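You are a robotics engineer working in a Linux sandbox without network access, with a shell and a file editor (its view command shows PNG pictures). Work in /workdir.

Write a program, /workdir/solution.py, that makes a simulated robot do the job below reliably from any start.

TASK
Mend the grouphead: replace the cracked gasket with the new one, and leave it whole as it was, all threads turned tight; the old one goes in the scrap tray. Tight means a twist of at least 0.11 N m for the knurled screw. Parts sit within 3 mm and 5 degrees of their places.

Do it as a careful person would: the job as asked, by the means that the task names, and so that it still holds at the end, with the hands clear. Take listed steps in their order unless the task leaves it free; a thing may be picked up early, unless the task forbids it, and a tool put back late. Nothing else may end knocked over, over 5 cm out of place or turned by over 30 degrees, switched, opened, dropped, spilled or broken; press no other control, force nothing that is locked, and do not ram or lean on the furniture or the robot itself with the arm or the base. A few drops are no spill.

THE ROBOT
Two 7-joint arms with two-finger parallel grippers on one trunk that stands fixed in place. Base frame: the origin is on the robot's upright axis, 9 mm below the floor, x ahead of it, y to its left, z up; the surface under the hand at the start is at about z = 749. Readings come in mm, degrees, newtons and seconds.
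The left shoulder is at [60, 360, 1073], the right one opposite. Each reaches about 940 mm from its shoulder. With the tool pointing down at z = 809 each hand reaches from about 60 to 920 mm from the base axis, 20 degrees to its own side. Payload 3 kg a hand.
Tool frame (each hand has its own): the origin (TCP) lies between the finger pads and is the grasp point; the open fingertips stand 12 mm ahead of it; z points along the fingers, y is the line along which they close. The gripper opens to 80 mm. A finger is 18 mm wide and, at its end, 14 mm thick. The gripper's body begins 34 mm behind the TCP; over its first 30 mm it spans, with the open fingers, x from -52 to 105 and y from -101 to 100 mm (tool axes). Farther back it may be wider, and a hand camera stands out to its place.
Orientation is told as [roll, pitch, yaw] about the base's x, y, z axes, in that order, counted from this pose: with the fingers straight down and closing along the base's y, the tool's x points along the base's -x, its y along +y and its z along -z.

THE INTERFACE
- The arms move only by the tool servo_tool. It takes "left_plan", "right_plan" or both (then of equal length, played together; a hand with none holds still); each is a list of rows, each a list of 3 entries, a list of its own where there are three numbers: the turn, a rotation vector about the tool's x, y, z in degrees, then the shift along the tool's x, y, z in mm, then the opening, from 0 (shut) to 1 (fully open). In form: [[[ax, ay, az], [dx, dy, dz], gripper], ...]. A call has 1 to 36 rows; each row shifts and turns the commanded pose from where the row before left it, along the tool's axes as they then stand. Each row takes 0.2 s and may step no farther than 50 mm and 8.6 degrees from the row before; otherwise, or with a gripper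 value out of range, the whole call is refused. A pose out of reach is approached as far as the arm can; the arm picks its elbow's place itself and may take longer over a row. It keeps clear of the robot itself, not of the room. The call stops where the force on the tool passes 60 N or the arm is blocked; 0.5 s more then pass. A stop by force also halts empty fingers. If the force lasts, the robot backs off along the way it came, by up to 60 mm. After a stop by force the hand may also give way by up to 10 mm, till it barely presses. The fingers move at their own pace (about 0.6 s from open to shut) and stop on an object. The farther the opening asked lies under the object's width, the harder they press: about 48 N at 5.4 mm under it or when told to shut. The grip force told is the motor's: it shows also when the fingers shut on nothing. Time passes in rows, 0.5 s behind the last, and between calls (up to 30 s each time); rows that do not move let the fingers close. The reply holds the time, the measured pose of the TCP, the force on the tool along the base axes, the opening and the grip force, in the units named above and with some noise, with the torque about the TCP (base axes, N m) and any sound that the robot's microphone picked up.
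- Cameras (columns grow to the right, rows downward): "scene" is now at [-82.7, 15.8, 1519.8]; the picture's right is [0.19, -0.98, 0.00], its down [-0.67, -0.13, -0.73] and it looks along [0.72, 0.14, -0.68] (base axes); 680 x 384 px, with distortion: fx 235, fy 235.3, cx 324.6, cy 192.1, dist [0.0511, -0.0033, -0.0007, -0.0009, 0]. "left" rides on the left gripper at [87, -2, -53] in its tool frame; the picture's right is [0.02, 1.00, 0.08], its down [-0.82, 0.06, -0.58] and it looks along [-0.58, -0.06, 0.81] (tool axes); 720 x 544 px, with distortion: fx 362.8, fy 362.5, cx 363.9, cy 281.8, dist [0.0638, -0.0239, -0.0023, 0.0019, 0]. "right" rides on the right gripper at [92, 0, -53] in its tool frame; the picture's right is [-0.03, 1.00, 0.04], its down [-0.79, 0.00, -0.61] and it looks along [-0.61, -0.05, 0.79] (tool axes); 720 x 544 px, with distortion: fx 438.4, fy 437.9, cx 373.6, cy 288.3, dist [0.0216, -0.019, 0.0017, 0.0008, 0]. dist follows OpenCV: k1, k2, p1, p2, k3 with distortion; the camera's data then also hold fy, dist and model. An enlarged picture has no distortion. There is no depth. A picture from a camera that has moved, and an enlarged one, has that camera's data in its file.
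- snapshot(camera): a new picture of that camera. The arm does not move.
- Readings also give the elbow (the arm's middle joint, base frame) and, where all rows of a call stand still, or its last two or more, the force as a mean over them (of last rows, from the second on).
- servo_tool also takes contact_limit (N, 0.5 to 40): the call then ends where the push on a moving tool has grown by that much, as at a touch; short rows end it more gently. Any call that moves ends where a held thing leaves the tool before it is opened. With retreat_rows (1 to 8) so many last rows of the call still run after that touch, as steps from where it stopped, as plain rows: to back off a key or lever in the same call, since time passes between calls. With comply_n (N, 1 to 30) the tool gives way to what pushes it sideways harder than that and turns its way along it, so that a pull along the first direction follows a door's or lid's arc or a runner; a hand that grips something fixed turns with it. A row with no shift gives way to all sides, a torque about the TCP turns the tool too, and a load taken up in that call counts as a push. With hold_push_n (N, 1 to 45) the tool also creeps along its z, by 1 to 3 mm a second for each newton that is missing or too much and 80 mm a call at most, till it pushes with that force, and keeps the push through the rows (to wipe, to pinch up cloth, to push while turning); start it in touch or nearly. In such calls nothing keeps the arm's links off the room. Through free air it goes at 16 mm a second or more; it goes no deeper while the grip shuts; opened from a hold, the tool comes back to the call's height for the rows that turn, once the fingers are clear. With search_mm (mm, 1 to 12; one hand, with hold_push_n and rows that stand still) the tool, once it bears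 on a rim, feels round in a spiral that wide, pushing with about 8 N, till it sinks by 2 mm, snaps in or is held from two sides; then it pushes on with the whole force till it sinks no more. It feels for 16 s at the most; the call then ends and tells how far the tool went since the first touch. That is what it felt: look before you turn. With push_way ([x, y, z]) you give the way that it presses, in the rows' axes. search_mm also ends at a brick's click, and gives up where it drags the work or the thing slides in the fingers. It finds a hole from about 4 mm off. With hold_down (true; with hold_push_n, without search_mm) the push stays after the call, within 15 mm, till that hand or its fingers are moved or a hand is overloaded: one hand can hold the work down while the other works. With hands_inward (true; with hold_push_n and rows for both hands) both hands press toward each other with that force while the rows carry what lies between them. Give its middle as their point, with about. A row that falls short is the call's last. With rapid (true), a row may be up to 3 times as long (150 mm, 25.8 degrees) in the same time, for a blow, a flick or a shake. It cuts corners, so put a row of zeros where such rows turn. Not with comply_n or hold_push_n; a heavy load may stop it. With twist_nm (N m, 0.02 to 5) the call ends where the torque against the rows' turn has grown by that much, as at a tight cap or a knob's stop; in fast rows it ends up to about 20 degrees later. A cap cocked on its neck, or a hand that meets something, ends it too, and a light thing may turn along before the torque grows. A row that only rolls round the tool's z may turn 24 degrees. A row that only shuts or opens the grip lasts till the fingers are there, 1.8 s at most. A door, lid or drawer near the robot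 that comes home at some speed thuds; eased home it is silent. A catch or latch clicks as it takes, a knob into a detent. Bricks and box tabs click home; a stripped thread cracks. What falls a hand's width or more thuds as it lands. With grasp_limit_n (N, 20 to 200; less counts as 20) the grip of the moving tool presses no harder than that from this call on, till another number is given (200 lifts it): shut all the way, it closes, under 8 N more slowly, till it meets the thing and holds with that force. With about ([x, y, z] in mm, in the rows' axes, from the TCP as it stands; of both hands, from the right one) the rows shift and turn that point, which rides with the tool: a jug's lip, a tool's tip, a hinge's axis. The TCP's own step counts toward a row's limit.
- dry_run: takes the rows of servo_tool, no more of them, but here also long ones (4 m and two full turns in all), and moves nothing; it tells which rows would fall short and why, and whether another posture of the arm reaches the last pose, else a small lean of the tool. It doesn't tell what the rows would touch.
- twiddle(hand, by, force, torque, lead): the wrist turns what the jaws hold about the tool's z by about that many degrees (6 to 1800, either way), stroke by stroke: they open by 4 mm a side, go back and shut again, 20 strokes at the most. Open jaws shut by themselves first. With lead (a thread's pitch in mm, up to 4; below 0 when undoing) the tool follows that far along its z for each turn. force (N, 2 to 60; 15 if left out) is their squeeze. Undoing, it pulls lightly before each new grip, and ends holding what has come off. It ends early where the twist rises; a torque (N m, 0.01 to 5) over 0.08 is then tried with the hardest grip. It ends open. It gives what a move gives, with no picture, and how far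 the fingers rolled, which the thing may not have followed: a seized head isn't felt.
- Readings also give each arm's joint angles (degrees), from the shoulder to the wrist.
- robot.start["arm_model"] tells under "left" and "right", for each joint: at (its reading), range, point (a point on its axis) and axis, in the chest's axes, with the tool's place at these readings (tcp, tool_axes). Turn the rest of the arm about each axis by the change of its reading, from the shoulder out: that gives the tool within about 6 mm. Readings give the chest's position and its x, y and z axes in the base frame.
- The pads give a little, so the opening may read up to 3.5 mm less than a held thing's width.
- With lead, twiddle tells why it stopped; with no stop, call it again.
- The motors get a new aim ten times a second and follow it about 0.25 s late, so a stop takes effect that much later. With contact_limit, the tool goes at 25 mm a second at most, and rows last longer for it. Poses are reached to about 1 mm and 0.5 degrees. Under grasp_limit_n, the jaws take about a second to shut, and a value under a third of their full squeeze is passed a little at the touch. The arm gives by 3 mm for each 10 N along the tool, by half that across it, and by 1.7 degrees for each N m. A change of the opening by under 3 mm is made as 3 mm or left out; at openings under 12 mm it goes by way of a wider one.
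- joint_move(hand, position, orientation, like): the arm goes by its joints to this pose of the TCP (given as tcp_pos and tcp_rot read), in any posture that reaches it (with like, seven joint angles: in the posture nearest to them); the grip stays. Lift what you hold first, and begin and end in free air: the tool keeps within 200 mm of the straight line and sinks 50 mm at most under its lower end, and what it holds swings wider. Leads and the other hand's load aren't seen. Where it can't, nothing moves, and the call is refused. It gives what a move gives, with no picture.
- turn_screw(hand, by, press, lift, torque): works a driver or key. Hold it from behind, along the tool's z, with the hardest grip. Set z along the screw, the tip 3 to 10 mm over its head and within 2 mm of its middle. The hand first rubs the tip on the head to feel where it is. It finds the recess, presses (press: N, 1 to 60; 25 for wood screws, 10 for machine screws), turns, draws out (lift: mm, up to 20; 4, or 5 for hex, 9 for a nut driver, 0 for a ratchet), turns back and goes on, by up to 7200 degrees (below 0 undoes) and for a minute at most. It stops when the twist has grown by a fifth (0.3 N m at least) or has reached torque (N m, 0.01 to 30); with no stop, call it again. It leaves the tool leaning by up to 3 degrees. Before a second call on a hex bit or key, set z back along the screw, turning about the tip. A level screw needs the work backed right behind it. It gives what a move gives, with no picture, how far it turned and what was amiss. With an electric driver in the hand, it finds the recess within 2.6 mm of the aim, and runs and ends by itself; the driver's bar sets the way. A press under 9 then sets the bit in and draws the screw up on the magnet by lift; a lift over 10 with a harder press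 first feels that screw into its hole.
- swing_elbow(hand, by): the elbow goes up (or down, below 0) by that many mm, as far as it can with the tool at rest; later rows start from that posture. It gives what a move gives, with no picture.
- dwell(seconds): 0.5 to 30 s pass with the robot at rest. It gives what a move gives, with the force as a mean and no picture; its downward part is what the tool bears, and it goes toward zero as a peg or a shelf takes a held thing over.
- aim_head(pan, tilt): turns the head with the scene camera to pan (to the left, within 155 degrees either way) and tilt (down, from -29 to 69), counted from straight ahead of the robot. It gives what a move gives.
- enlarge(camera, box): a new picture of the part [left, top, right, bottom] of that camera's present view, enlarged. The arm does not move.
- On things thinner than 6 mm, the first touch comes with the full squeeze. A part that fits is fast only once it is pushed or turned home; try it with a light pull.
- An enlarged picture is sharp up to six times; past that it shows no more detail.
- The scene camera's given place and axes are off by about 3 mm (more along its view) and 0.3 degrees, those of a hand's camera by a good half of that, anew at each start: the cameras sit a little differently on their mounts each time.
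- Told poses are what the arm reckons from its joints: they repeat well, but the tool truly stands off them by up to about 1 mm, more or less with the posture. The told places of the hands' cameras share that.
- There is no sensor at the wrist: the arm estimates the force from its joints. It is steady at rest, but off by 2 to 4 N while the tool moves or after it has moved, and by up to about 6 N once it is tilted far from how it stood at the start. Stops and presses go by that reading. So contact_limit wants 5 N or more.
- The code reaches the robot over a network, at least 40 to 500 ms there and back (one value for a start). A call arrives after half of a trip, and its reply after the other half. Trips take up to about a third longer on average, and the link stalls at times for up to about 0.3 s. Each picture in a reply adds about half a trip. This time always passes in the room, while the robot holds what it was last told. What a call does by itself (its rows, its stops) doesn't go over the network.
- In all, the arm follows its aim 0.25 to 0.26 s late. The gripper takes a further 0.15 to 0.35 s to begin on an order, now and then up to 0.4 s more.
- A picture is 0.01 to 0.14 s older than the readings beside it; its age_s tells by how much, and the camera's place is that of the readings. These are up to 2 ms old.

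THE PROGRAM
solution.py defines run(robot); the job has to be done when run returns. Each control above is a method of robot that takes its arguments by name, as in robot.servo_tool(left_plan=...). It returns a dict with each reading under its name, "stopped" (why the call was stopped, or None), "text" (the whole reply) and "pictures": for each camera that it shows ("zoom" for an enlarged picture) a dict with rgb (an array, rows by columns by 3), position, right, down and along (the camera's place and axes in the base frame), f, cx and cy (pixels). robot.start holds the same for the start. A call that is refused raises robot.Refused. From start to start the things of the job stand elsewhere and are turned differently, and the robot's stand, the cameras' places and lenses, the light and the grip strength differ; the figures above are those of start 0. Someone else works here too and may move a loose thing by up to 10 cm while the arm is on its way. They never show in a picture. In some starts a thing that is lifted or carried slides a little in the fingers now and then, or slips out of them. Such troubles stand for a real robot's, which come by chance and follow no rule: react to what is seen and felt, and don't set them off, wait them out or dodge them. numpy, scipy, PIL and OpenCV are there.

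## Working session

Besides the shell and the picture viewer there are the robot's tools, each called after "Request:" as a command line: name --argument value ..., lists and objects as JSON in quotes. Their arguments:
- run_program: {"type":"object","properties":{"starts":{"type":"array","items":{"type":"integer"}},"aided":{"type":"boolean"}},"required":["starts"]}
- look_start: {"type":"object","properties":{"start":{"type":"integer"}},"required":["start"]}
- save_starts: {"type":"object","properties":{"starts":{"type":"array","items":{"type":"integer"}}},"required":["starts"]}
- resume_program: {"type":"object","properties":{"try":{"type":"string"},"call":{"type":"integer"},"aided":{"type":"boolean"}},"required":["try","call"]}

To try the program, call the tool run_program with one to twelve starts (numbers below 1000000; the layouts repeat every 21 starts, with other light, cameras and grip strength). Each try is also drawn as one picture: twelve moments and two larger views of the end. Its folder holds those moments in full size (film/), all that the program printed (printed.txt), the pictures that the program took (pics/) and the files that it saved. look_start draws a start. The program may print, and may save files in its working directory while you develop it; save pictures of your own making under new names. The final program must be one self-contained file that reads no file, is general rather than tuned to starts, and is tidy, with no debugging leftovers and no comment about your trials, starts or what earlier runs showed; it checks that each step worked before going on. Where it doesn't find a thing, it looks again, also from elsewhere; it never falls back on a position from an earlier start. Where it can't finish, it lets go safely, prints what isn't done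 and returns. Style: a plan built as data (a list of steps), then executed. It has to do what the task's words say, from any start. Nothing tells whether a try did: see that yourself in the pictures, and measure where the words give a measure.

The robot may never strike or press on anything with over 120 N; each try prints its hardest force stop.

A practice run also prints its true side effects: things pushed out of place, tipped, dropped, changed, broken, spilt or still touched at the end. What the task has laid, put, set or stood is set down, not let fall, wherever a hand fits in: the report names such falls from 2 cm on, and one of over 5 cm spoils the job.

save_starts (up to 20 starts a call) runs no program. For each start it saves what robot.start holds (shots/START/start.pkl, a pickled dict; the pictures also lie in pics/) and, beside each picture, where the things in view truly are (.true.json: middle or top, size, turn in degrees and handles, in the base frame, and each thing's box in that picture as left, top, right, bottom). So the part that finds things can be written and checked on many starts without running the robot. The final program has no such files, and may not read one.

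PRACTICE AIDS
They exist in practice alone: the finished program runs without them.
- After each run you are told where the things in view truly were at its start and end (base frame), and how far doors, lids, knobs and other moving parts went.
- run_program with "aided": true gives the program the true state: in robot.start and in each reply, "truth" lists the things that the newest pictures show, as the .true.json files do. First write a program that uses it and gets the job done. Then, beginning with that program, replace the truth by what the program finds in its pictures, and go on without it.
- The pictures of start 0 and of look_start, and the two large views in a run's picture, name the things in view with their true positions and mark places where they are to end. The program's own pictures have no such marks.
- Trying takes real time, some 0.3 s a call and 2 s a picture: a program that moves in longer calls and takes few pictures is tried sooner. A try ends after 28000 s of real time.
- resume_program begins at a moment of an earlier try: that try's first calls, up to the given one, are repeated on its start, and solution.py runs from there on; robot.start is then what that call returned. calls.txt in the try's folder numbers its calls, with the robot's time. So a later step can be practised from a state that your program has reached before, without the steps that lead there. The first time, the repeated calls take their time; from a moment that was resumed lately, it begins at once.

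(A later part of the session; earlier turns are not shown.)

Request:
run_program --starts '[120,121,122,123,124,125]'

```text
start 120: the program ran to its end; ended at 1236 s after 513 calls; force stops 0; side effects: none; picture: runs/040_start120/film.png
truly, at the start (base frame, mm): 
truly, at the end (base frame, mm): 
Stopped: the screw does not go back into its hole. Not done: put back the screw; turn the screw tight; clear t

start 121: the program ran to its end; ended at 1164 s after 514 calls; force stops 0; side effects: none; picture: runs/040_start121/film.png
truly, at the start (base frame, mm): new gasket middle [792.0, -271.0, 740.0], turned -62.0 degrees; group screen middle [768.0, -116.0, 804.0], turned -92.0 degrees; knurled screw middle [768.0, -116.0, 813.0], turned -92.0 degrees; cracked gasket middle [768.0, -116.0, 791.0], turned -92.0 degrees; scrap tray top [753.0, 122.0, 739.0], turned -103.0 degrees; scrap tray middle [753.0, 122.0, 749.0], turned -103.0 degrees; screw holder middle [676.0, -282.0, 744.0], turned -69.0 degrees; returned grouphead middle [796.0, -117.0, 777.0], turned -92.0 degrees
truly, at the end (base frame, mm): new gasket middle [768.0, -117.0, 791.0], turned -144.0 degrees; group screen middle [768.0, -115.0, 804.0], turned -92.0 degrees; knurled screw middle [625.0, -81.0, 743.0], turned -95.0 degrees; cracked gasket middle [751.0, 122.0, 744.0], turned -109.0 degrees; scrap tray top [753.0, 122.0, 739.0], turned -103.0 degrees
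Stopped: the screw does not go back into its hole. Not done: put back the screw; turn the screw tight; clear t

start 122: the program ran to its end; ended at 1576 s after 680 calls; force stops 0; side effects: none; picture: runs/040_start122/film.png
truly, at the start (base frame, mm): new gasket middle [799.0, -156.0, 754.0], turned 179.0 degrees; group screen middle [750.0, 8.0, 816.0], turned -86.0 degrees; knurled screw middle [750.0, 8.0, 824.0], turned -86.0 degrees; cracked gasket middle [750.0, 8.0, 803.0], turned -86.0 degrees; scrap tray top [718.0, 245.0, 753.0], turned -70.0 degrees; screw holder middle [674.0, -185.0, 758.0], turned -135.0 degrees; scrap tray middle [718.0, 245.0, 763.0], turned -70.0 degrees; returned grouphead middle [777.0, 9.0, 790.0], turned -86.0 degrees
truly, at the end (base frame, mm): new gasket middle [750.0, 8.0, 803.0], turned -118.0 degrees; group screen middle [751.0, 8.0, 816.0], turned -87.0 degrees; knurled screw middle [587.0, 24.0, 759.0], turned 175.0 degrees; cracked gasket middle [717.0, 241.0, 758.0], turned -115.0 degrees; scrap tray top [718.0, 245.0, 753.0], turned -70.0 degrees
Stopped: the screw does not go back into its hole. Not done: put back the screw; turn the screw tight; clear t

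start 123: the program ran to its end; ended at 863 s after 329 calls; force stops 0; side effects: none; picture: runs/040_start123/film.png
truly, at the start (base frame, mm): new gasket middle [774.0, -209.0, 745.0], turned 3.0 degrees; group screen middle [766.0, 5.0, 810.0], turned -97.0 degrees; knurled screw middle [766.0, 5.0, 818.0], turned -97.0 degrees; cracked gasket middle [766.0, 5.0, 797.0], turned -97.0 degrees; scrap tray top [759.0, 258.0, 745.0], turned -113.0 degrees; scrap tray middle [759.0, 258.0, 755.0], turned -113.0 degrees; screw holder middle [608.0, -163.0, 749.0], turned -154.0 degrees; returned grouphead middle [794.0, 2.0, 783.0], turned -97.0 degrees
truly, at the end (base frame, mm): new gasket middle [766.0, 6.0, 797.0], turned -11.0 degrees; group screen middle [766.0, 5.0, 810.0], turned -98.0 degrees; knurled screw middle [765.0, 5.0, 818.0], turned -91.0 degrees; cracked gasket middle [760.0, 256.0, 749.0], turned -68.0 degrees; scrap tray top [759.0, 259.0, 745.0], turned -113.0 degrees
Done: clear the hands.

start 124: the program ran to its end; ended at 1143 s after 518 calls; force stops 0; side effects: none; picture: runs/040_start124/film.png
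truly, at the start (base frame, mm): new gasket middle [747.0, -53.0, 735.0], turned -166.0 degrees; group screen middle [753.0, 244.0, 796.0], turned -77.0 degrees; knurled screw middle [753.0, 244.0, 804.0], turned -77.0 degrees; cracked gasket middle [753.0, 244.0, 784.0], turned -77.0 degrees; scrap tray top [674.0, 483.0, 734.0], turned -84.0 degrees; screw holder middle [714.0, 82.0, 738.0], turned -30.0 degrees; scrap tray middle [674.0, 483.0, 744.0], turned -84.0 degrees; returned grouphead middle [779.0, 250.0, 770.0], turned -77.0 degrees
truly, at the end (base frame, mm): new gasket middle [753.0, 245.0, 784.0], turned -174.0 degrees; group screen middle [753.0, 243.0, 796.0], turned -77.0 degrees; knurled screw middle [571.0, 368.0, 740.0], turned -127.0 degrees; cracked gasket middle [678.0, 481.0, 739.0], turned -39.0 degrees; scrap tray top [674.0, 484.0, 734.0], turned -84.0 degrees; scrap tray middle [674.0, 484.0, 744.0], turned -84.0 degrees
Stopped: the screw does not go back into its hole. Not done: put back the screw; turn the screw tight; clear t

start 125: the program ran to its end; ended at 1198 s after 527 calls; force stops 0; side effects: none; picture: runs/040_start125/film.png
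truly, at the start (base frame, mm): new gasket middle [764.0, -75.0, 737.0], turned 76.0 degrees; group screen middle [773.0, 71.0, 793.0], turned -92.0 degrees; knurled screw middle [773.0, 71.0, 801.0], turned -92.0 degrees; cracked gasket middle [773.0, 71.0, 782.0], turned -92.0 degrees; scrap tray top [755.0, 345.0, 737.0], turned -104.0 degrees; scrap tray middle [755.0, 345.0, 746.0], turned -104.0 degrees; screw holder middle [615.0, -55.0, 757.0], turned -60.0 degrees; returned grouphead middle [798.0, 70.0, 770.0], turned -92.0 degrees
truly, at the end (base frame, mm): new gasket middle [773.0, 72.0, 782.0], turned -49.0 degrees; group screen middle [772.0, 70.0, 793.0], turned -92.0 degrees; knurled screw middle [623.0, 244.0, 742.0], turned 127.0 degrees; cracked gasket middle [756.0, 342.0, 741.0], turned -59.0 degrees; scrap tray top [755.0, 345.0, 737.0], turned -104.0 degrees
Stopped: the screw does not go back into its hole. Not done: put back the screw; turn the screw tight; clear t
```

```bash
cd /workdir && wc -l src/*.py && ls runs | tail -20
```

```text
  207 src/10_base.py
  344 src/20_vision.py
  148 src/30_arm.py
  644 src/40_job.py
 1343 total
026_start103
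027_start100
028_start103
029_start103
030_start102
031_start102
032_start100
033_start101
034_start105
035_start106
036_start109
037_start101
038_start101
039_start101
040_start120
040_start121
040_start122
040_start123
040_start124
040_start125
```

```bash
cd /workdir && cat src/10_base.py src/20_vision.py
```

```text
"""Replace the cracked gasket of an espresso grouphead.

The knurled screw is undone and left in the group screen, which keeps it while the gaskets are changed. It then
stands on the bench for as long as it takes to put the screen back. The gaskets are taken by their wall, at one of the
two notches in the grouphead's rim. Where one hand cannot reach both ends of a way, the gasket is laid on the bench
between the hands. Lengths are in mm, angles in degrees, forces in N and twists in N m.
"""
from contextlib import suppress
from dataclasses import dataclass

import cv2
import numpy as np
from scipy import ndimage, optimize, sparse, spatial
from scipy.spatial.transform import Rotation

# The robot.
SIDE = {"left": 1, "right": -1}
SHOULDER = np.array([60.0, 360.0, 1073.0])
ARM_SPAN, WRIST_BEHIND, WRIST_ASIDE = 718.0, 207.0, 88.0
WRIST_RANGE = (-195.0, 105.0)
PARK = np.array([400.0, 520.0, 1030.0])
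FINGERS_DOWN = np.diag([-1.0, 1.0, -1.0])
TIP, FINGER_THICK, FULL_OPEN = 12.4, 14.2, 80.0
UP = np.array([0.0, 0.0, 1.0])
HAND_BODY = np.array([[x, y, -31.0] for x in np.linspace(-52, 105, 10) for y in np.linspace(-101, 101, 13)
                      if x < 55 or abs(y) < 70])
LOAD = np.array([[x, y, TIP + 4] for x in range(-39, 40, 13) for y in range(-39, 40, 13) if np.hypot(x, y) < 42])
FINGERS = LOAD * [0.5, 0.6, 1.0]
SCREW_LOAD = FINGERS + [0.0, 0.0, 16.0]

# The bench: the part of it that is searched, and the scrap tray.
WORK_MIDDLE, WORK_HALF, BENCH_GUESS = np.array([740.0, 0.0]), np.array([250.0, 580.0]), 745.0
TRAY_HEIGHT, TRAY_WALL, TRAY_FLOOR = 27.0, 4.0, 4.0

# The grouphead's proportions. Its actual size is measured as a factor on them; heights count from the bench.
PERFORATION_RADII = 11.5 + 2.6 * np.arange(6)
SCREEN_TOP, SCREEN_HEIGHT, SCREEN_RADIUS = 72.0, 15.2, 27.8
HEAD_RADIUS, HEAD_HEIGHT, SCREW_TIP, THREAD_LENGTH, THREAD_PITCH = 9.0, 10.0, 14.0, 7.3, 1.0
HEAD_PROFILE = np.array([[8.1, 5.0], [8.9, 4.2], [8.9, -4.2], [8.1, -5.0]])
SHANK_PROFILE = np.array([[2.6, 0.0], [2.6, -13.0], [1.9, -SCREW_TIP]])
SCREW_PROPPED = 53.0
POST_TOP, POST_RADIUS, POST_FACE, BORE_RADIUS = 70.0, 11.0, 9.0, 2.7
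SEAT, BODY_RADIUS, NECK_LENGTH = 48.2, 46.0, 70.0
PLATE_TOP, PLATE_HALF, CLAMP_TOP, CLAMP_RADIUS = 8.0, 87.0, 36.0, 66.0
GASKET_OUTER, GASKET_INNER, GASKET_HEIGHT = 36.3, 28.6, 8.6
GASKET_MIDDLE = (GASKET_OUTER + GASKET_INNER) / 2

# The way of working.
TRAVEL, SCREEN_GRIP, SCREW_GRIP, TWIST_AIM, TWIST_LEAST = 125.0, 1.5, 9.4, 0.23, 0.15
WALL_OPENING, SEAT_OPENING, WALL_GAP = 24.0, 12.0, 2.3
LEANS = (0.0, 8.0, 16.0, 24.0, 32.0)
NUDGES = [np.zeros(3)] + [radius * np.array([np.cos(angle), np.sin(angle), 0.0])
                          for radius in (1.3, 2.6) for angle in np.radians([0, 180, 60, 240, 120, 300])]


class Failure(Exception):
    """A step cannot be completed."""


# ---------------------------------------------------------------- geometry

def at(xy, z):
    return np.array([xy[0], xy[1], z], float)


def heading(angle):
    a = np.radians(angle)
    return np.stack([np.cos(a), np.sin(a), np.zeros_like(a)], -1)


def bearing(v):
    return float(np.degrees(np.arctan2(v[1], v[0])))


def wrap(angle, period=360.0):
    return (angle + period / 2) % period - period / 2


def apart(a, b):
    """Distance seen from above."""
    return float(np.hypot(a[0] - b[0], a[1] - b[1]))


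def tool_axes(rpy):
    return Rotation.from_euler("xyz", rpy, degrees=True).as_matrix() @ FINGERS_DOWN


def upright(yaw):
    return np.array([0.0, 0.0, yaw])


def facing(normal, yaw):
    """The orientation in which the fingers point against this normal."""
    ahead, aside = heading(yaw + np.array([0.0, 90.0])) @ normal
    return np.array([-np.degrees(np.arcsin(aside)), np.degrees(np.arctan2(ahead, normal[2])), yaw])


def disc(radius):
    size = 2 * int(round(radius)) + 1
    return cv2.getStructuringElement(cv2.MORPH_ELLIPSE, (size, size))


@dataclass
class Round:
    """Where a round part is: a point on its axis, and the axis."""
    middle: np.ndarray
    normal: np.ndarray

    @property
    def tilt(self):
        return float(np.degrees(np.arccos(np.clip(self.normal[2], -1, 1))))

    def spokes(self, angles):
        level = heading(np.asarray(angles, float))
        spokes = level - (level @ self.normal)[..., None] * self.normal
        return spokes / np.linalg.norm(spokes, axis=-1, keepdims=True)

    def circles(self, profile):
        """Points on circles round the axis, each given by its radius and its height over the middle."""
        turn = heading(np.arange(0.0, 360.0, 10.0))[:, :2] @ np.linalg.svd(self.normal[None])[2][1:]
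        return np.vstack([self.middle + radius * turn + height * self.normal for radius, height in profile])


@dataclass
class Tray:
    middle: np.ndarray
    bearing: float
    width: float

    def room_at(self, point):
        """How far inside the nearest wall the point lies."""
        return self.width / 2 - TRAY_WALL - np.abs(heading(self.bearing + np.array([0, 90])) @ (point - self.middle)).max()


class Grid:
    """A level raster: rows run along the base's x, columns along its y."""

    def __init__(self, middle, half, cell):
        self.cell, self.z = cell, middle[2]
        count = np.round(np.broadcast_to(half, 2) / cell).astype(int)
        self.corner = np.asarray(middle[:2], float) - count * cell
        self.shape = tuple(2 * count + 1)

    def point(self, index):
        xy = self.corner + np.asarray(index, float) * self.cell
        return np.concatenate([xy, np.full(xy.shape[:-1] + (1,), self.z)], -1)

    def points(self):
        return self.point(np.moveaxis(np.indices(self.shape), 0, -1))

    def index(self, points):
        ij = np.round((np.asarray(points)[..., :2] - self.corner) / self.cell).astype(int)
        return tuple(np.moveaxis(np.clip(ij, 0, np.array(self.shape) - 1), -1, 0))

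    def peaks(self, score, least, spacing, count):
        """The points of the highest scores that lie well apart, the best first."""
        score, points, found = np.array(score, float), self.points(), []
        while len(found) < count and score.max() > least:
            found.append(points.reshape(-1, 3)[score.argmax()])
            score[np.linalg.norm(points - found[-1], axis=-1) < spacing] = -np.inf
        return found


class View:
    """A picture with its camera; mount_error is a shift and a turn of the camera in its own axes."""

    def __init__(self, picture, mount_error=np.zeros(6)):
        self.picture = picture
        self.rgb = np.asarray(picture["rgb"])
        told = np.array([picture["right"], picture["down"], picture["along"]], float).T
        self.position = np.asarray(picture["position"], float) + told @ mount_error[:3]
        self.axes = told @ Rotation.from_rotvec(mount_error[3:], degrees=True).as_matrix()
        self.focal = np.array([picture["f"], picture.get("fy", picture["f"])], float)
        self.middle = np.array([picture["cx"], picture["cy"]], float)
        self.dist = np.asarray(picture.get("dist", np.zeros(5)), float)

    def distort(self, xy):
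        k1, k2, p1, p2, k3 = self.dist
        x, y = xy[..., 0], xy[..., 1]
        r2 = np.minimum(x * x + y * y, 3.0)
        gain = 1 + r2 * (k1 + r2 * (k2 + r2 * k3))
        return np.stack([x * gain + 2 * p1 * x * y + p2 * (r2 + 2 * x * x),
                         y * gain + 2 * p2 * x * y + p1 * (r2 + 2 * y * y)], -1)

    def project(self, points):
        local = (np.asarray(points) - self.position) @ self.axes
        return self.distort(local[..., :2] / np.maximum(local[..., 2:], 1.0)) * self.focal + self.middle

    def rays(self, pixels):
        seen = (np.asarray(pixels, float) - self.middle) / self.focal
        xy = seen
        for _ in range(5 if self.dist.any() else 0):
            xy = xy + seen - self.distort(xy)
        return np.concatenate([xy, np.ones_like(xy[..., :1])], -1) @ self.axes.T

    def sees(self, points):
        pixels = self.project(points)
        return np.all((pixels >= 1) & (pixels <= np.array(self.rgb.shape[1::-1]) - 2), -1)

    def sample(self, points, image=None):
        """The picture's values (or those of an image made from it) at a two-dimensional array of points."""
        image = self.rgb if image is None else image
        pixels = np.clip(self.project(points), -1e4, 1e4).astype(np.float32)
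        return cv2.remap(np.asarray(image, np.float32), pixels[..., 0], pixels[..., 1], cv2.INTER_LINEAR,
                         borderMode=cv2.BORDER_REPLICATE)


# ---------------------------------------------------------------- finding things in pictures

def channels(view):
    return np.moveaxis(cv2.GaussianBlur(view.rgb.astype(np.float32), (0, 0), 0.8), -1, 0)


def redness(view):
    r, g, b = channels(view)
    return np.clip((r - 2 * g + b) / (r + g + b + 30) / 0.3, -0.6, 1.0)


def darkness(view):
    return -np.log(np.minimum(channels(view).max(0), 130) + 20) / 0.6


def yellowness(view):
    r, g, b = channels(view)
    return (np.minimum(r, 1.3 * g) - b) / (r + g + b + 30)


def brassiness(view):
    r, g, b = channels(view)
    return np.log((np.clip(r, g, 1.6 * g) + 6) / (b + 6))


def mat_mask(view, middle):
    """The pixels that show the bench's mat, whose tint is the commonest one around the given point."""
    r, g, b = channels(view)
    tint = np.log((0.7 * g + 0.3 * b + 15) / (r + 15))
    points = Grid(middle, (170, 400), 5.0).points()
    seen = view.sees(points)
    usual_tint, usual_light = (np.median(view.sample(points, image)[seen]) for image in (tint, g))
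    return (tint > 0.06 + 0.35 * usual_tint) & (g > 0.35 * usual_light)


def largest_blob(mask):
    labels, count = ndimage.label(mask)
    return labels == 1 + np.argmax(np.bincount(labels.ravel())[1:]) if count else np.zeros(mask.shape, bool)


def filled_hull(mask):
    hull = np.zeros(mask.shape, np.uint8)
    if mask.any():
        cv2.fillConvexPoly(hull, cv2.convexHull(cv2.findNonZero(mask.astype(np.uint8))), 1)
    return hull


def axis_distance(view, pixels, part, lifts=0.0):
    """How far from the part's axis the pixels lie, on planes that are lifted along that axis."""
    rays = view.rays(pixels)
    lifts = np.broadcast_to(lifts, len(rays))[:, None]
    depth = ((part.middle - view.position) @ part.normal + lifts) / (rays @ part.normal)[:, None]
    return np.linalg.norm(view.position + rays * depth - part.middle - lifts * part.normal, axis=1)


def at_height(view, point, z):
    """The point, moved along the camera's line of sight to a known height."""
    return view.position + (point - view.position) * (z - view.position[2]) / (point[2] - view.position[2])


def fit_round(view, pixels, radii, guess, lifts=0.0, slack=0.3):
    """The pose of a round part from pixels on circles round its axis, and their misfits."""
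    across = guess.spokes([0, 90])

    def pose(v):
        normal = guess.normal + v[3:] @ across / 30
        return Round(guess.middle + v[:3], normal / np.linalg.norm(normal))

    def misfit(v):
        return np.concatenate([axis_distance(view, pixels, pose(v), lifts) - radii, 0.01 * v])

    fit = optimize.least_squares(misfit, np.zeros(5), loss="cauchy", f_scale=slack, max_nfev=60)
    return pose(fit.x), np.abs(fit.fun[:-5])


def find_perforations(view, guess, search):
    """The pixels of the largest dense field of small dark dots."""
    grid = Grid(guess, search + 30, 0.25)
    light = cv2.GaussianBlur(np.log(view.sample(grid.points(), view.rgb.mean(2)) + 10), (0, 0), 1.9)
    xx, yy, xy = (cv2.Sobel(light, cv2.CV_32F, *order, ksize=3) for order in ((2, 0), (0, 2), (1, 1)))
    mean, spread = (xx + yy) / 2, np.hypot((xx - yy) / 2, xy)
    pit = mean - spread
    index = np.argwhere((mean == ndimage.maximum_filter(mean, 7)) & (pit > 0.06) & (spread < 0.5 * mean))
    dots = grid.point(index)
    if len(dots) < 60:
        return None
    strength = pit[tuple(index.T)]
    near = spatial.cKDTree(dots).query_pairs(4.2, output_type="ndarray")
    near = near[np.abs(np.log(strength[near[:, 0]] / strength[near[:, 1]])) < 0.4]
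    for _ in range(2):
        near = near[(np.bincount(near.ravel(), minlength=len(dots))[near] >= 3).all(1)]
    links = sparse.coo_matrix((np.ones(len(near)), tuple(near.T)), (len(dots),) * 2)
    labels = sparse.csgraph.connected_components(links, directed=False)[1]
    field = dots[labels == np.bincount(labels).argmax()]
    return field if len(field) >= 60 else None


def find_screen(view, guess, size, search=15.0):
    """The screen's top face from its rings of perforations, with their pixels and nominal radii; or None."""
    dots = find_perforations(view, guess, search)
    if dots is None:
        return None
    pixels = view.project(dots)
    hull = spatial.ConvexHull(dots[:, :2]).vertices
    screen = Round(at(cv2.minEnclosingCircle(dots[:, :2].astype(np.float32))[0], guess[2]), UP)
    for slack in (1.0, 0.2):
        screen, _ = fit_round(view, pixels[hull], size * PERFORATION_RADII[-1], screen, slack=slack)
    for _ in range(3):
        seen = axis_distance(view, pixels, screen) / size
        radii = PERFORATION_RADII[np.abs(seen[:, None] - PERFORATION_RADII).argmin(1)]
        screen, misfit = fit_round(view, pixels, size * radii, screen)
    good = misfit < 0.35
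    return (screen, pixels[good], radii[good]) if good.mean() > 0.75 else None


def calibrate(sightings, guess, height_doubt=100.0):
    """The camera's mounting error, the screen's middle and the grouphead's size from several views of the screen."""
    doubt = np.array([2.0, 2.0, 3.0, 0.2, 0.2, 0.2])

    def misfit(v):
        screen = Round(guess + v[6:9], UP)
        parts = [(axis_distance(View(view.picture, v[:6]), pixels, screen) - (1 + v[9] / 100) * radii) / 0.8
                 for view, pixels, radii in sightings]
        return np.concatenate(parts + [v[:6] / doubt, v[8:9] / height_doubt])

    v = optimize.least_squares(misfit, np.zeros(10)).x
    return v[:6], guess + v[6:9], 1 + v[9] / 100


def fit_gasket(view, likeness, guess, size, reach=6.0):
    """Fits a gasket's outline to an image that is high on the gasket. Gives it and the share of outline seen."""
    angles = np.arange(0.0, 360.0, 5.0)
    outward = np.repeat([1.0, -1.0], len(angles))
    radii = size * np.where(outward > 0, GASKET_OUTER, GASKET_INNER)
    gasket, share = guess, 0.0
    for span in (reach, reach, 0.6 * reach, 2.0, 1.5):
        spokes = np.tile(gasket.spokes(angles), (2, 1))
        toward = outward * np.sum(spokes * (view.position - gasket.middle - radii[:, None] * spokes), 1) > 0
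        lifts = np.where(toward, -1, 1) * size * (GASKET_HEIGHT / 2 - 0.3)
        steps = np.arange(-span, span, 0.15)
        lines = (gasket.middle + lifts[:, None] * gasket.normal)[:, None] \
            + (radii[:, None] + outward[:, None] * steps)[..., None] * spokes[:, None]
        fall = -ndimage.gaussian_filter1d(view.sample(lines, likeness), 3.0, axis=1, order=1, mode="nearest") / 0.15
        edge = lines[np.arange(len(lines)), fall.argmax(1)]
        clear = (fall.max(1) > 0.2) & view.sees(edge)
        if clear.sum() < 30:
            return guess, 0.0
        gasket, misfit = fit_round(view, view.project(edge[clear]), radii[clear], gasket, lifts[clear], span / 4)
        share = np.sum(misfit < 0.8) / len(edge)
    return gasket, share


def ring_marks(view, likeness, guess, size, search):
    """The points within search of the guess where the image looks like a gasket lying level, the likeliest first."""
    grid = Grid(guess, np.asarray(search) + 50.0, 2.0)
    points = grid.points()
    ridge = cv2.morphologyEx(view.sample(points, likeness), cv2.MORPH_TOPHAT, disc(6)) * view.sees(points)
    radius = 2.0 * np.hypot(*(np.indices((51, 51)) - 25)) / size
    band, rest = np.abs(radius - GASKET_MIDDLE) < 5, radius < 18
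    score = cv2.filter2D(np.minimum(ridge, 0.8), -1, (band / band.sum() - 0.5 * rest / rest.sum()).astype(np.float32),
                         borderType=cv2.BORDER_CONSTANT)
    score[np.any(np.abs(points - guess)[..., :2] > search, -1)] = 0
    return grid.peaks(score, 0.15, 65.0, 3)


def find_gasket(view, colour, guess, size, search):
    """The best gasket of this colour within search of the guess, or None."""
    likeness = colour(view)
    fits = [fit_gasket(view, likeness, Round(mark, UP), size) for mark in ring_marks(view, likeness, guess, size, search)]
    fits = [fit for fit in fits if fit[1] > 0.55]
    return max(fits, key=lambda fit: fit[1])[0] if fits else None


def find_tray(view, guess, search):
    """The scrap tray, as the yellowest square thing within search of the guess, or None."""
    grid = Grid(guess, np.asarray(search) + 100.0, 2.0)
    points, yellow = grid.points(), yellowness(view)
    levels = [view.sample(points + lift * UP, yellow) * view.sees(points + lift * UP) for lift in (2.0, TRAY_HEIGHT)]
    cores = cv2.erode(cv2.morphologyEx(levels[1].astype(np.float32), cv2.MORPH_CLOSE, disc(8)), disc(14))
    for core in grid.peaks(cores, 0.2, 100.0, 4):
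        strength, distance = cores[grid.index(core)], np.linalg.norm(points - core, axis=-1)
        footprint = np.ones(grid.shape, np.uint8)
        for level in levels:
            mask = ((level > 0.55 * strength) & (distance < 170)).astype(np.uint8)
            labels = ndimage.label(cv2.morphologyEx(mask, cv2.MORPH_CLOSE, disc(8)))[0]
            footprint &= filled_hull(mask * (labels == np.bincount(labels[distance < 45], mask[distance < 45]).argmax()))
        if footprint.sum() > 1500:
            middle, sides, angle = cv2.minAreaRect(np.argwhere(footprint).astype(np.float32))
            if 95 < 2 * min(sides) and 2 * max(sides) < 160 and max(sides) < 1.2 * min(sides):
                return Tray(grid.point(middle), angle, sum(sides))
    return None


def find_post(view, guess, size):
    """The middle of the bare post's top face: an evenly lit brass disc round a dark bore; or None."""
    grid = Grid(guess, 20.0, 0.1)
    light = cv2.GaussianBlur(np.log(view.sample(grid.points()) + 15), (0, 0), 1.5)
    slope = np.linalg.norm(np.hypot(*np.gradient(light, axis=(0, 1))), axis=-1)
    radius = 0.1 * np.hypot(*(np.indices((241, 241)) - 120)) / size
    edge, face, bore = np.abs(radius - POST_FACE) < 0.3, (radius > 4.8) & (radius < POST_FACE - 0.5), radius < BORE_RADIUS
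    score = cv2.filter2D(np.minimum(slope, 0.02), -1, (edge / edge.sum() - 1.5 * face / face.sum()).astype(np.float32))
    score[np.linalg.norm(grid.points() - guess, axis=-1) > 7.0] = -1
    i, j = np.unravel_index(score.argmax(), score.shape)
    patch = light[i - 120:i + 121, j - 120:j + 121, 0]
    return grid.point([i, j]) if score[i, j] > 0 and np.percentile(patch[bore], 25) < np.median(patch[face]) - 0.7 else None


def screw_marks(view, guess, size, search):
    """The points within search of the guess where a brass spot as big as the screw's head shows, the best first."""
    grid = Grid(guess, np.asarray(search) + 25.0, 1.5)
    points = grid.points()
    brass = cv2.morphologyEx(view.sample(points, brassiness(view)), cv2.MORPH_OPEN, disc(2.5 * size))
    radius = 1.5 * np.hypot(*(np.indices((31, 31)) - 15)) / size
    score = cv2.GaussianBlur(brass, (0, 0), 2.0) - ndimage.percentile_filter(brass, 80, footprint=np.abs(radius - 18) < 0.8)
    score[np.any(np.abs(points - guess)[..., :2] > search, -1) | ~view.sees(points)] = 0
    return grid.peaks(score, 0.15, 25.0, 4)


def screw_edges(view, middle):
    """The pixels where brass ends, three on each of many lines that fan out from this point."""
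    scale = view.focal[0] / ((middle - view.position) @ view.axes[:, 2])
    fan = heading(np.arange(0.0, 360.0, 4.0))[:, None, :2]
    lines = (view.project(middle) + scale * np.arange(2.0, 24.0, 0.1)[:, None] * fan).astype(np.float32)
    brass = cv2.remap(brassiness(view), lines[..., 0], lines[..., 1], cv2.INTER_LINEAR, borderMode=cv2.BORDER_REPLICATE)
    fall = -np.gradient(np.minimum.accumulate(ndimage.gaussian_filter1d(brass, 2.0, axis=1), axis=1), axis=1)
    fall *= (fall == ndimage.maximum_filter1d(fall, 9, axis=1)) & (fall > 0.4 * fall.max(1, keepdims=True))
    best = np.argsort(-fall, axis=1)[:, :3]
    best = np.where(np.take_along_axis(fall, best, 1) > 0, best, best[:, :1])
    return np.take_along_axis(lines, best[..., None], 1)


def screw_distance(view, pixels, screw, size):
    """How far outside the screw's outline the pixels lie."""
    ways = heading(np.arange(0.0, 360.0, 3.0))[:, :2].T
    limits = [(view.project(screw.circles(size * part)) @ ways).max(0) for part in (HEAD_PROFILE, SHANK_PROFILE)]
    scale = view.focal[0] / ((screw.middle - view.position) @ view.axes[:, 2])
    return np.min([(pixels @ ways - limit).max(-1) for limit in limits], 0) / scale


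def fit_screw(views, edges, guess, size, may_tilt=True):
    """The pose of the screw's head, its axis pointing away from the tip, and the share of the outline that fits."""
    def pose(v):
        normal = guess.normal + may_tilt * v[3:] / 10
        return Round(guess.middle + v[:3], normal / np.linalg.norm(normal))

    def misfit(v):
        gaps = np.vstack([screw_distance(view, pixels, pose(v), size) for view, pixels in zip(views, edges)])
        return np.append(np.take_along_axis(gaps, np.abs(gaps).argmin(1)[:, None], 1), 0.05 * v)

    v = np.zeros(6)
    for slack in (1.5, 0.3):
        v = optimize.least_squares(misfit, v, loss="cauchy", f_scale=slack, max_nfev=20).x
    return pose(v), float(np.mean(np.abs(misfit(v)[:-6]) < 0.5))


def find_screw(views, guess, size, search):
    """The screw in any pose, from views of different sides, or None."""
    marks = [screw_marks(view, guess, size, search)[:1] for view in views]
    sights = [(view.position, mark[0] - view.position) for view, mark in zip(views, marks) if mark]
    if len(sights) < 2:
        return None
    across = [np.eye(3) - np.outer(ray, ray) / (ray @ ray) for _, ray in sights]
    middle = np.linalg.solve(sum(across), sum(flat @ eye for flat, (eye, _) in zip(across, sights)))
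    edges = [screw_edges(view, middle) for view in views]
    normals = [UP, -UP] + list(0.95 * heading(np.arange(0.0, 360.0, 45.0)) + 0.3 * UP)
    screw, share = max((fit_screw(views, edges, Round(middle, normal), size) for normal in normals), key=lambda fit: fit[1])
    if screw.tilt < 25:
        screw, share = fit_screw(views, edges, Round(screw.middle, UP), size, may_tilt=False)
    return screw if share > 0.6 else None


def plate_bearing(view, middle):
    """The bearing of the base plate's straight edges, within 45 degrees of straight ahead."""
    grid = Grid(middle, 140, 0.7)
    points = grid.points()
    r, g, b = np.moveaxis(view.sample(points), -1, 0)
    edges = cv2.Canny(np.uint8(cv2.GaussianBlur(70 * np.log(r / 10 + 1), (0, 0), 1.5)), 15, 30)
    radius = np.linalg.norm(points - middle, axis=-1)
    marks = (points - middle)[(edges > 0) & ndimage.binary_erosion(view.sees(points), iterations=4) & (radius > 65)]
    angles = np.arange(-45.0, 45.0, 0.5)

    def straightness(angle):
        counts = [np.histogram(marks @ heading(angle + turn), np.arange(65, 125, 0.7))[0] for turn in (0, 90, 180, 270)]
        return sum(np.convolve(count, [1, 2, 1]).max() for count in counts)

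    return float(max(angles, key=straightness))


class Bench:
    """What the head camera shows: where the mat is free, and how high things may stand on the rest of it."""

    def __init__(self, view, z):
        self.view, self.z = view, z
        self.grid = Grid(at(WORK_MIDDLE, z), (420, 720), 4.0)
        self.points = self.grid.points()
        mat = mat_mask(view, at(WORK_MIDDLE, z))
        hidden = [view.sample(self.points + lift * UP, mat) < 0.5 for lift in range(0, 120, 4)]
        free = ~hidden[0] & view.sees(self.points)
        top = filled_hull(largest_blob(free))
        self.room = ndimage.distance_transform_edt(ndimage.binary_closing(free) * top) * self.grid.cell
        self.height = 4.0 * np.cumprod(hidden, 0).sum(0) * cv2.erode(top, disc(4))
        self.tray = find_tray(view, at(WORK_MIDDLE, z), WORK_HALF)
        if self.tray:
            self.cap(self.tray.middle, self.tray.width, TRAY_HEIGHT + 3)

    def cap(self, middle, radius, height):
        near = np.linalg.norm((self.points - middle)[..., :2], axis=-1) < radius
        self.height[near] = np.minimum(self.height[near], height)

    def add(self, top, radius):
        near = np.linalg.norm((self.points - top)[..., :2], axis=-1) < radius
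        self.height[near] = np.maximum(self.height[near], top[2] - self.z)

    def add_fixture(self, axis, yaw, size):
        ahead, aside = ((self.points - axis) @ heading(yaw + turn) / size for turn in (0, 90))
        self.height[(np.abs(ahead) < PLATE_HALF + 8) & (np.abs(aside) < PLATE_HALF + 8)] = size * PLATE_TOP
        self.height[np.hypot(ahead, aside) < CLAMP_RADIUS] = size * CLAMP_TOP
        self.height[np.hypot(ahead - np.clip(ahead, 0, NECK_LENGTH), aside) < BODY_RADIUS] = size * SCREEN_TOP

    def fixture_marks(self):
        """The middles of the things that are as broad as the grouphead's base plate, the nearest first."""
        things = ndimage.binary_fill_holes(ndimage.binary_closing(self.height > 0, iterations=2))
        depth = ndimage.distance_transform_edt(things) * self.grid.cell
        score = ndimage.gaussian_filter(np.minimum(depth, 0.85 * PLATE_HALF), 3) - 0.3 * self.points[..., 0]
        score[(depth < 0.65 * PLATE_HALF) | np.any(np.abs(self.points[..., :2] - WORK_MIDDLE) > WORK_HALF, -1)] = -np.inf
        return [mark for mark in self.grid.peaks(score, -np.inf, 120.0, 3) if not self.tray or self.tray.room_at(mark) < 0]

    def free_spot(self, wish, arms):
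        """A roomy place on the mat near the wished one, within easy reach of these arms."""
        reach = np.min([arm.spare_reach(self.points + TIP * UP) for arm in arms], 0)
        score = 4 * np.minimum(self.room, 85) + 4 * np.minimum(reach, 60) - np.linalg.norm(self.points - wish, axis=-1)
        score[(self.room < 48) | (reach < 15)] = -np.inf
        if not np.isfinite(score.max()):
            raise Failure("there is no free place on the bench")
        return self.points.reshape(-1, 3)[score.argmax()]

    def lowest(self, poses, outline):
        """For each pose, the lowest height of the TCP at which these points of the hand clear all things."""
        height = self.z + cv2.dilate(self.height, disc(3))
        offsets = [outline @ axes.T for _, axes in poses]
        return np.array([np.max(height[self.grid.index(pos + offset)] - offset[:, 2])
                         for (pos, _), offset in zip(poses, offsets)])
```

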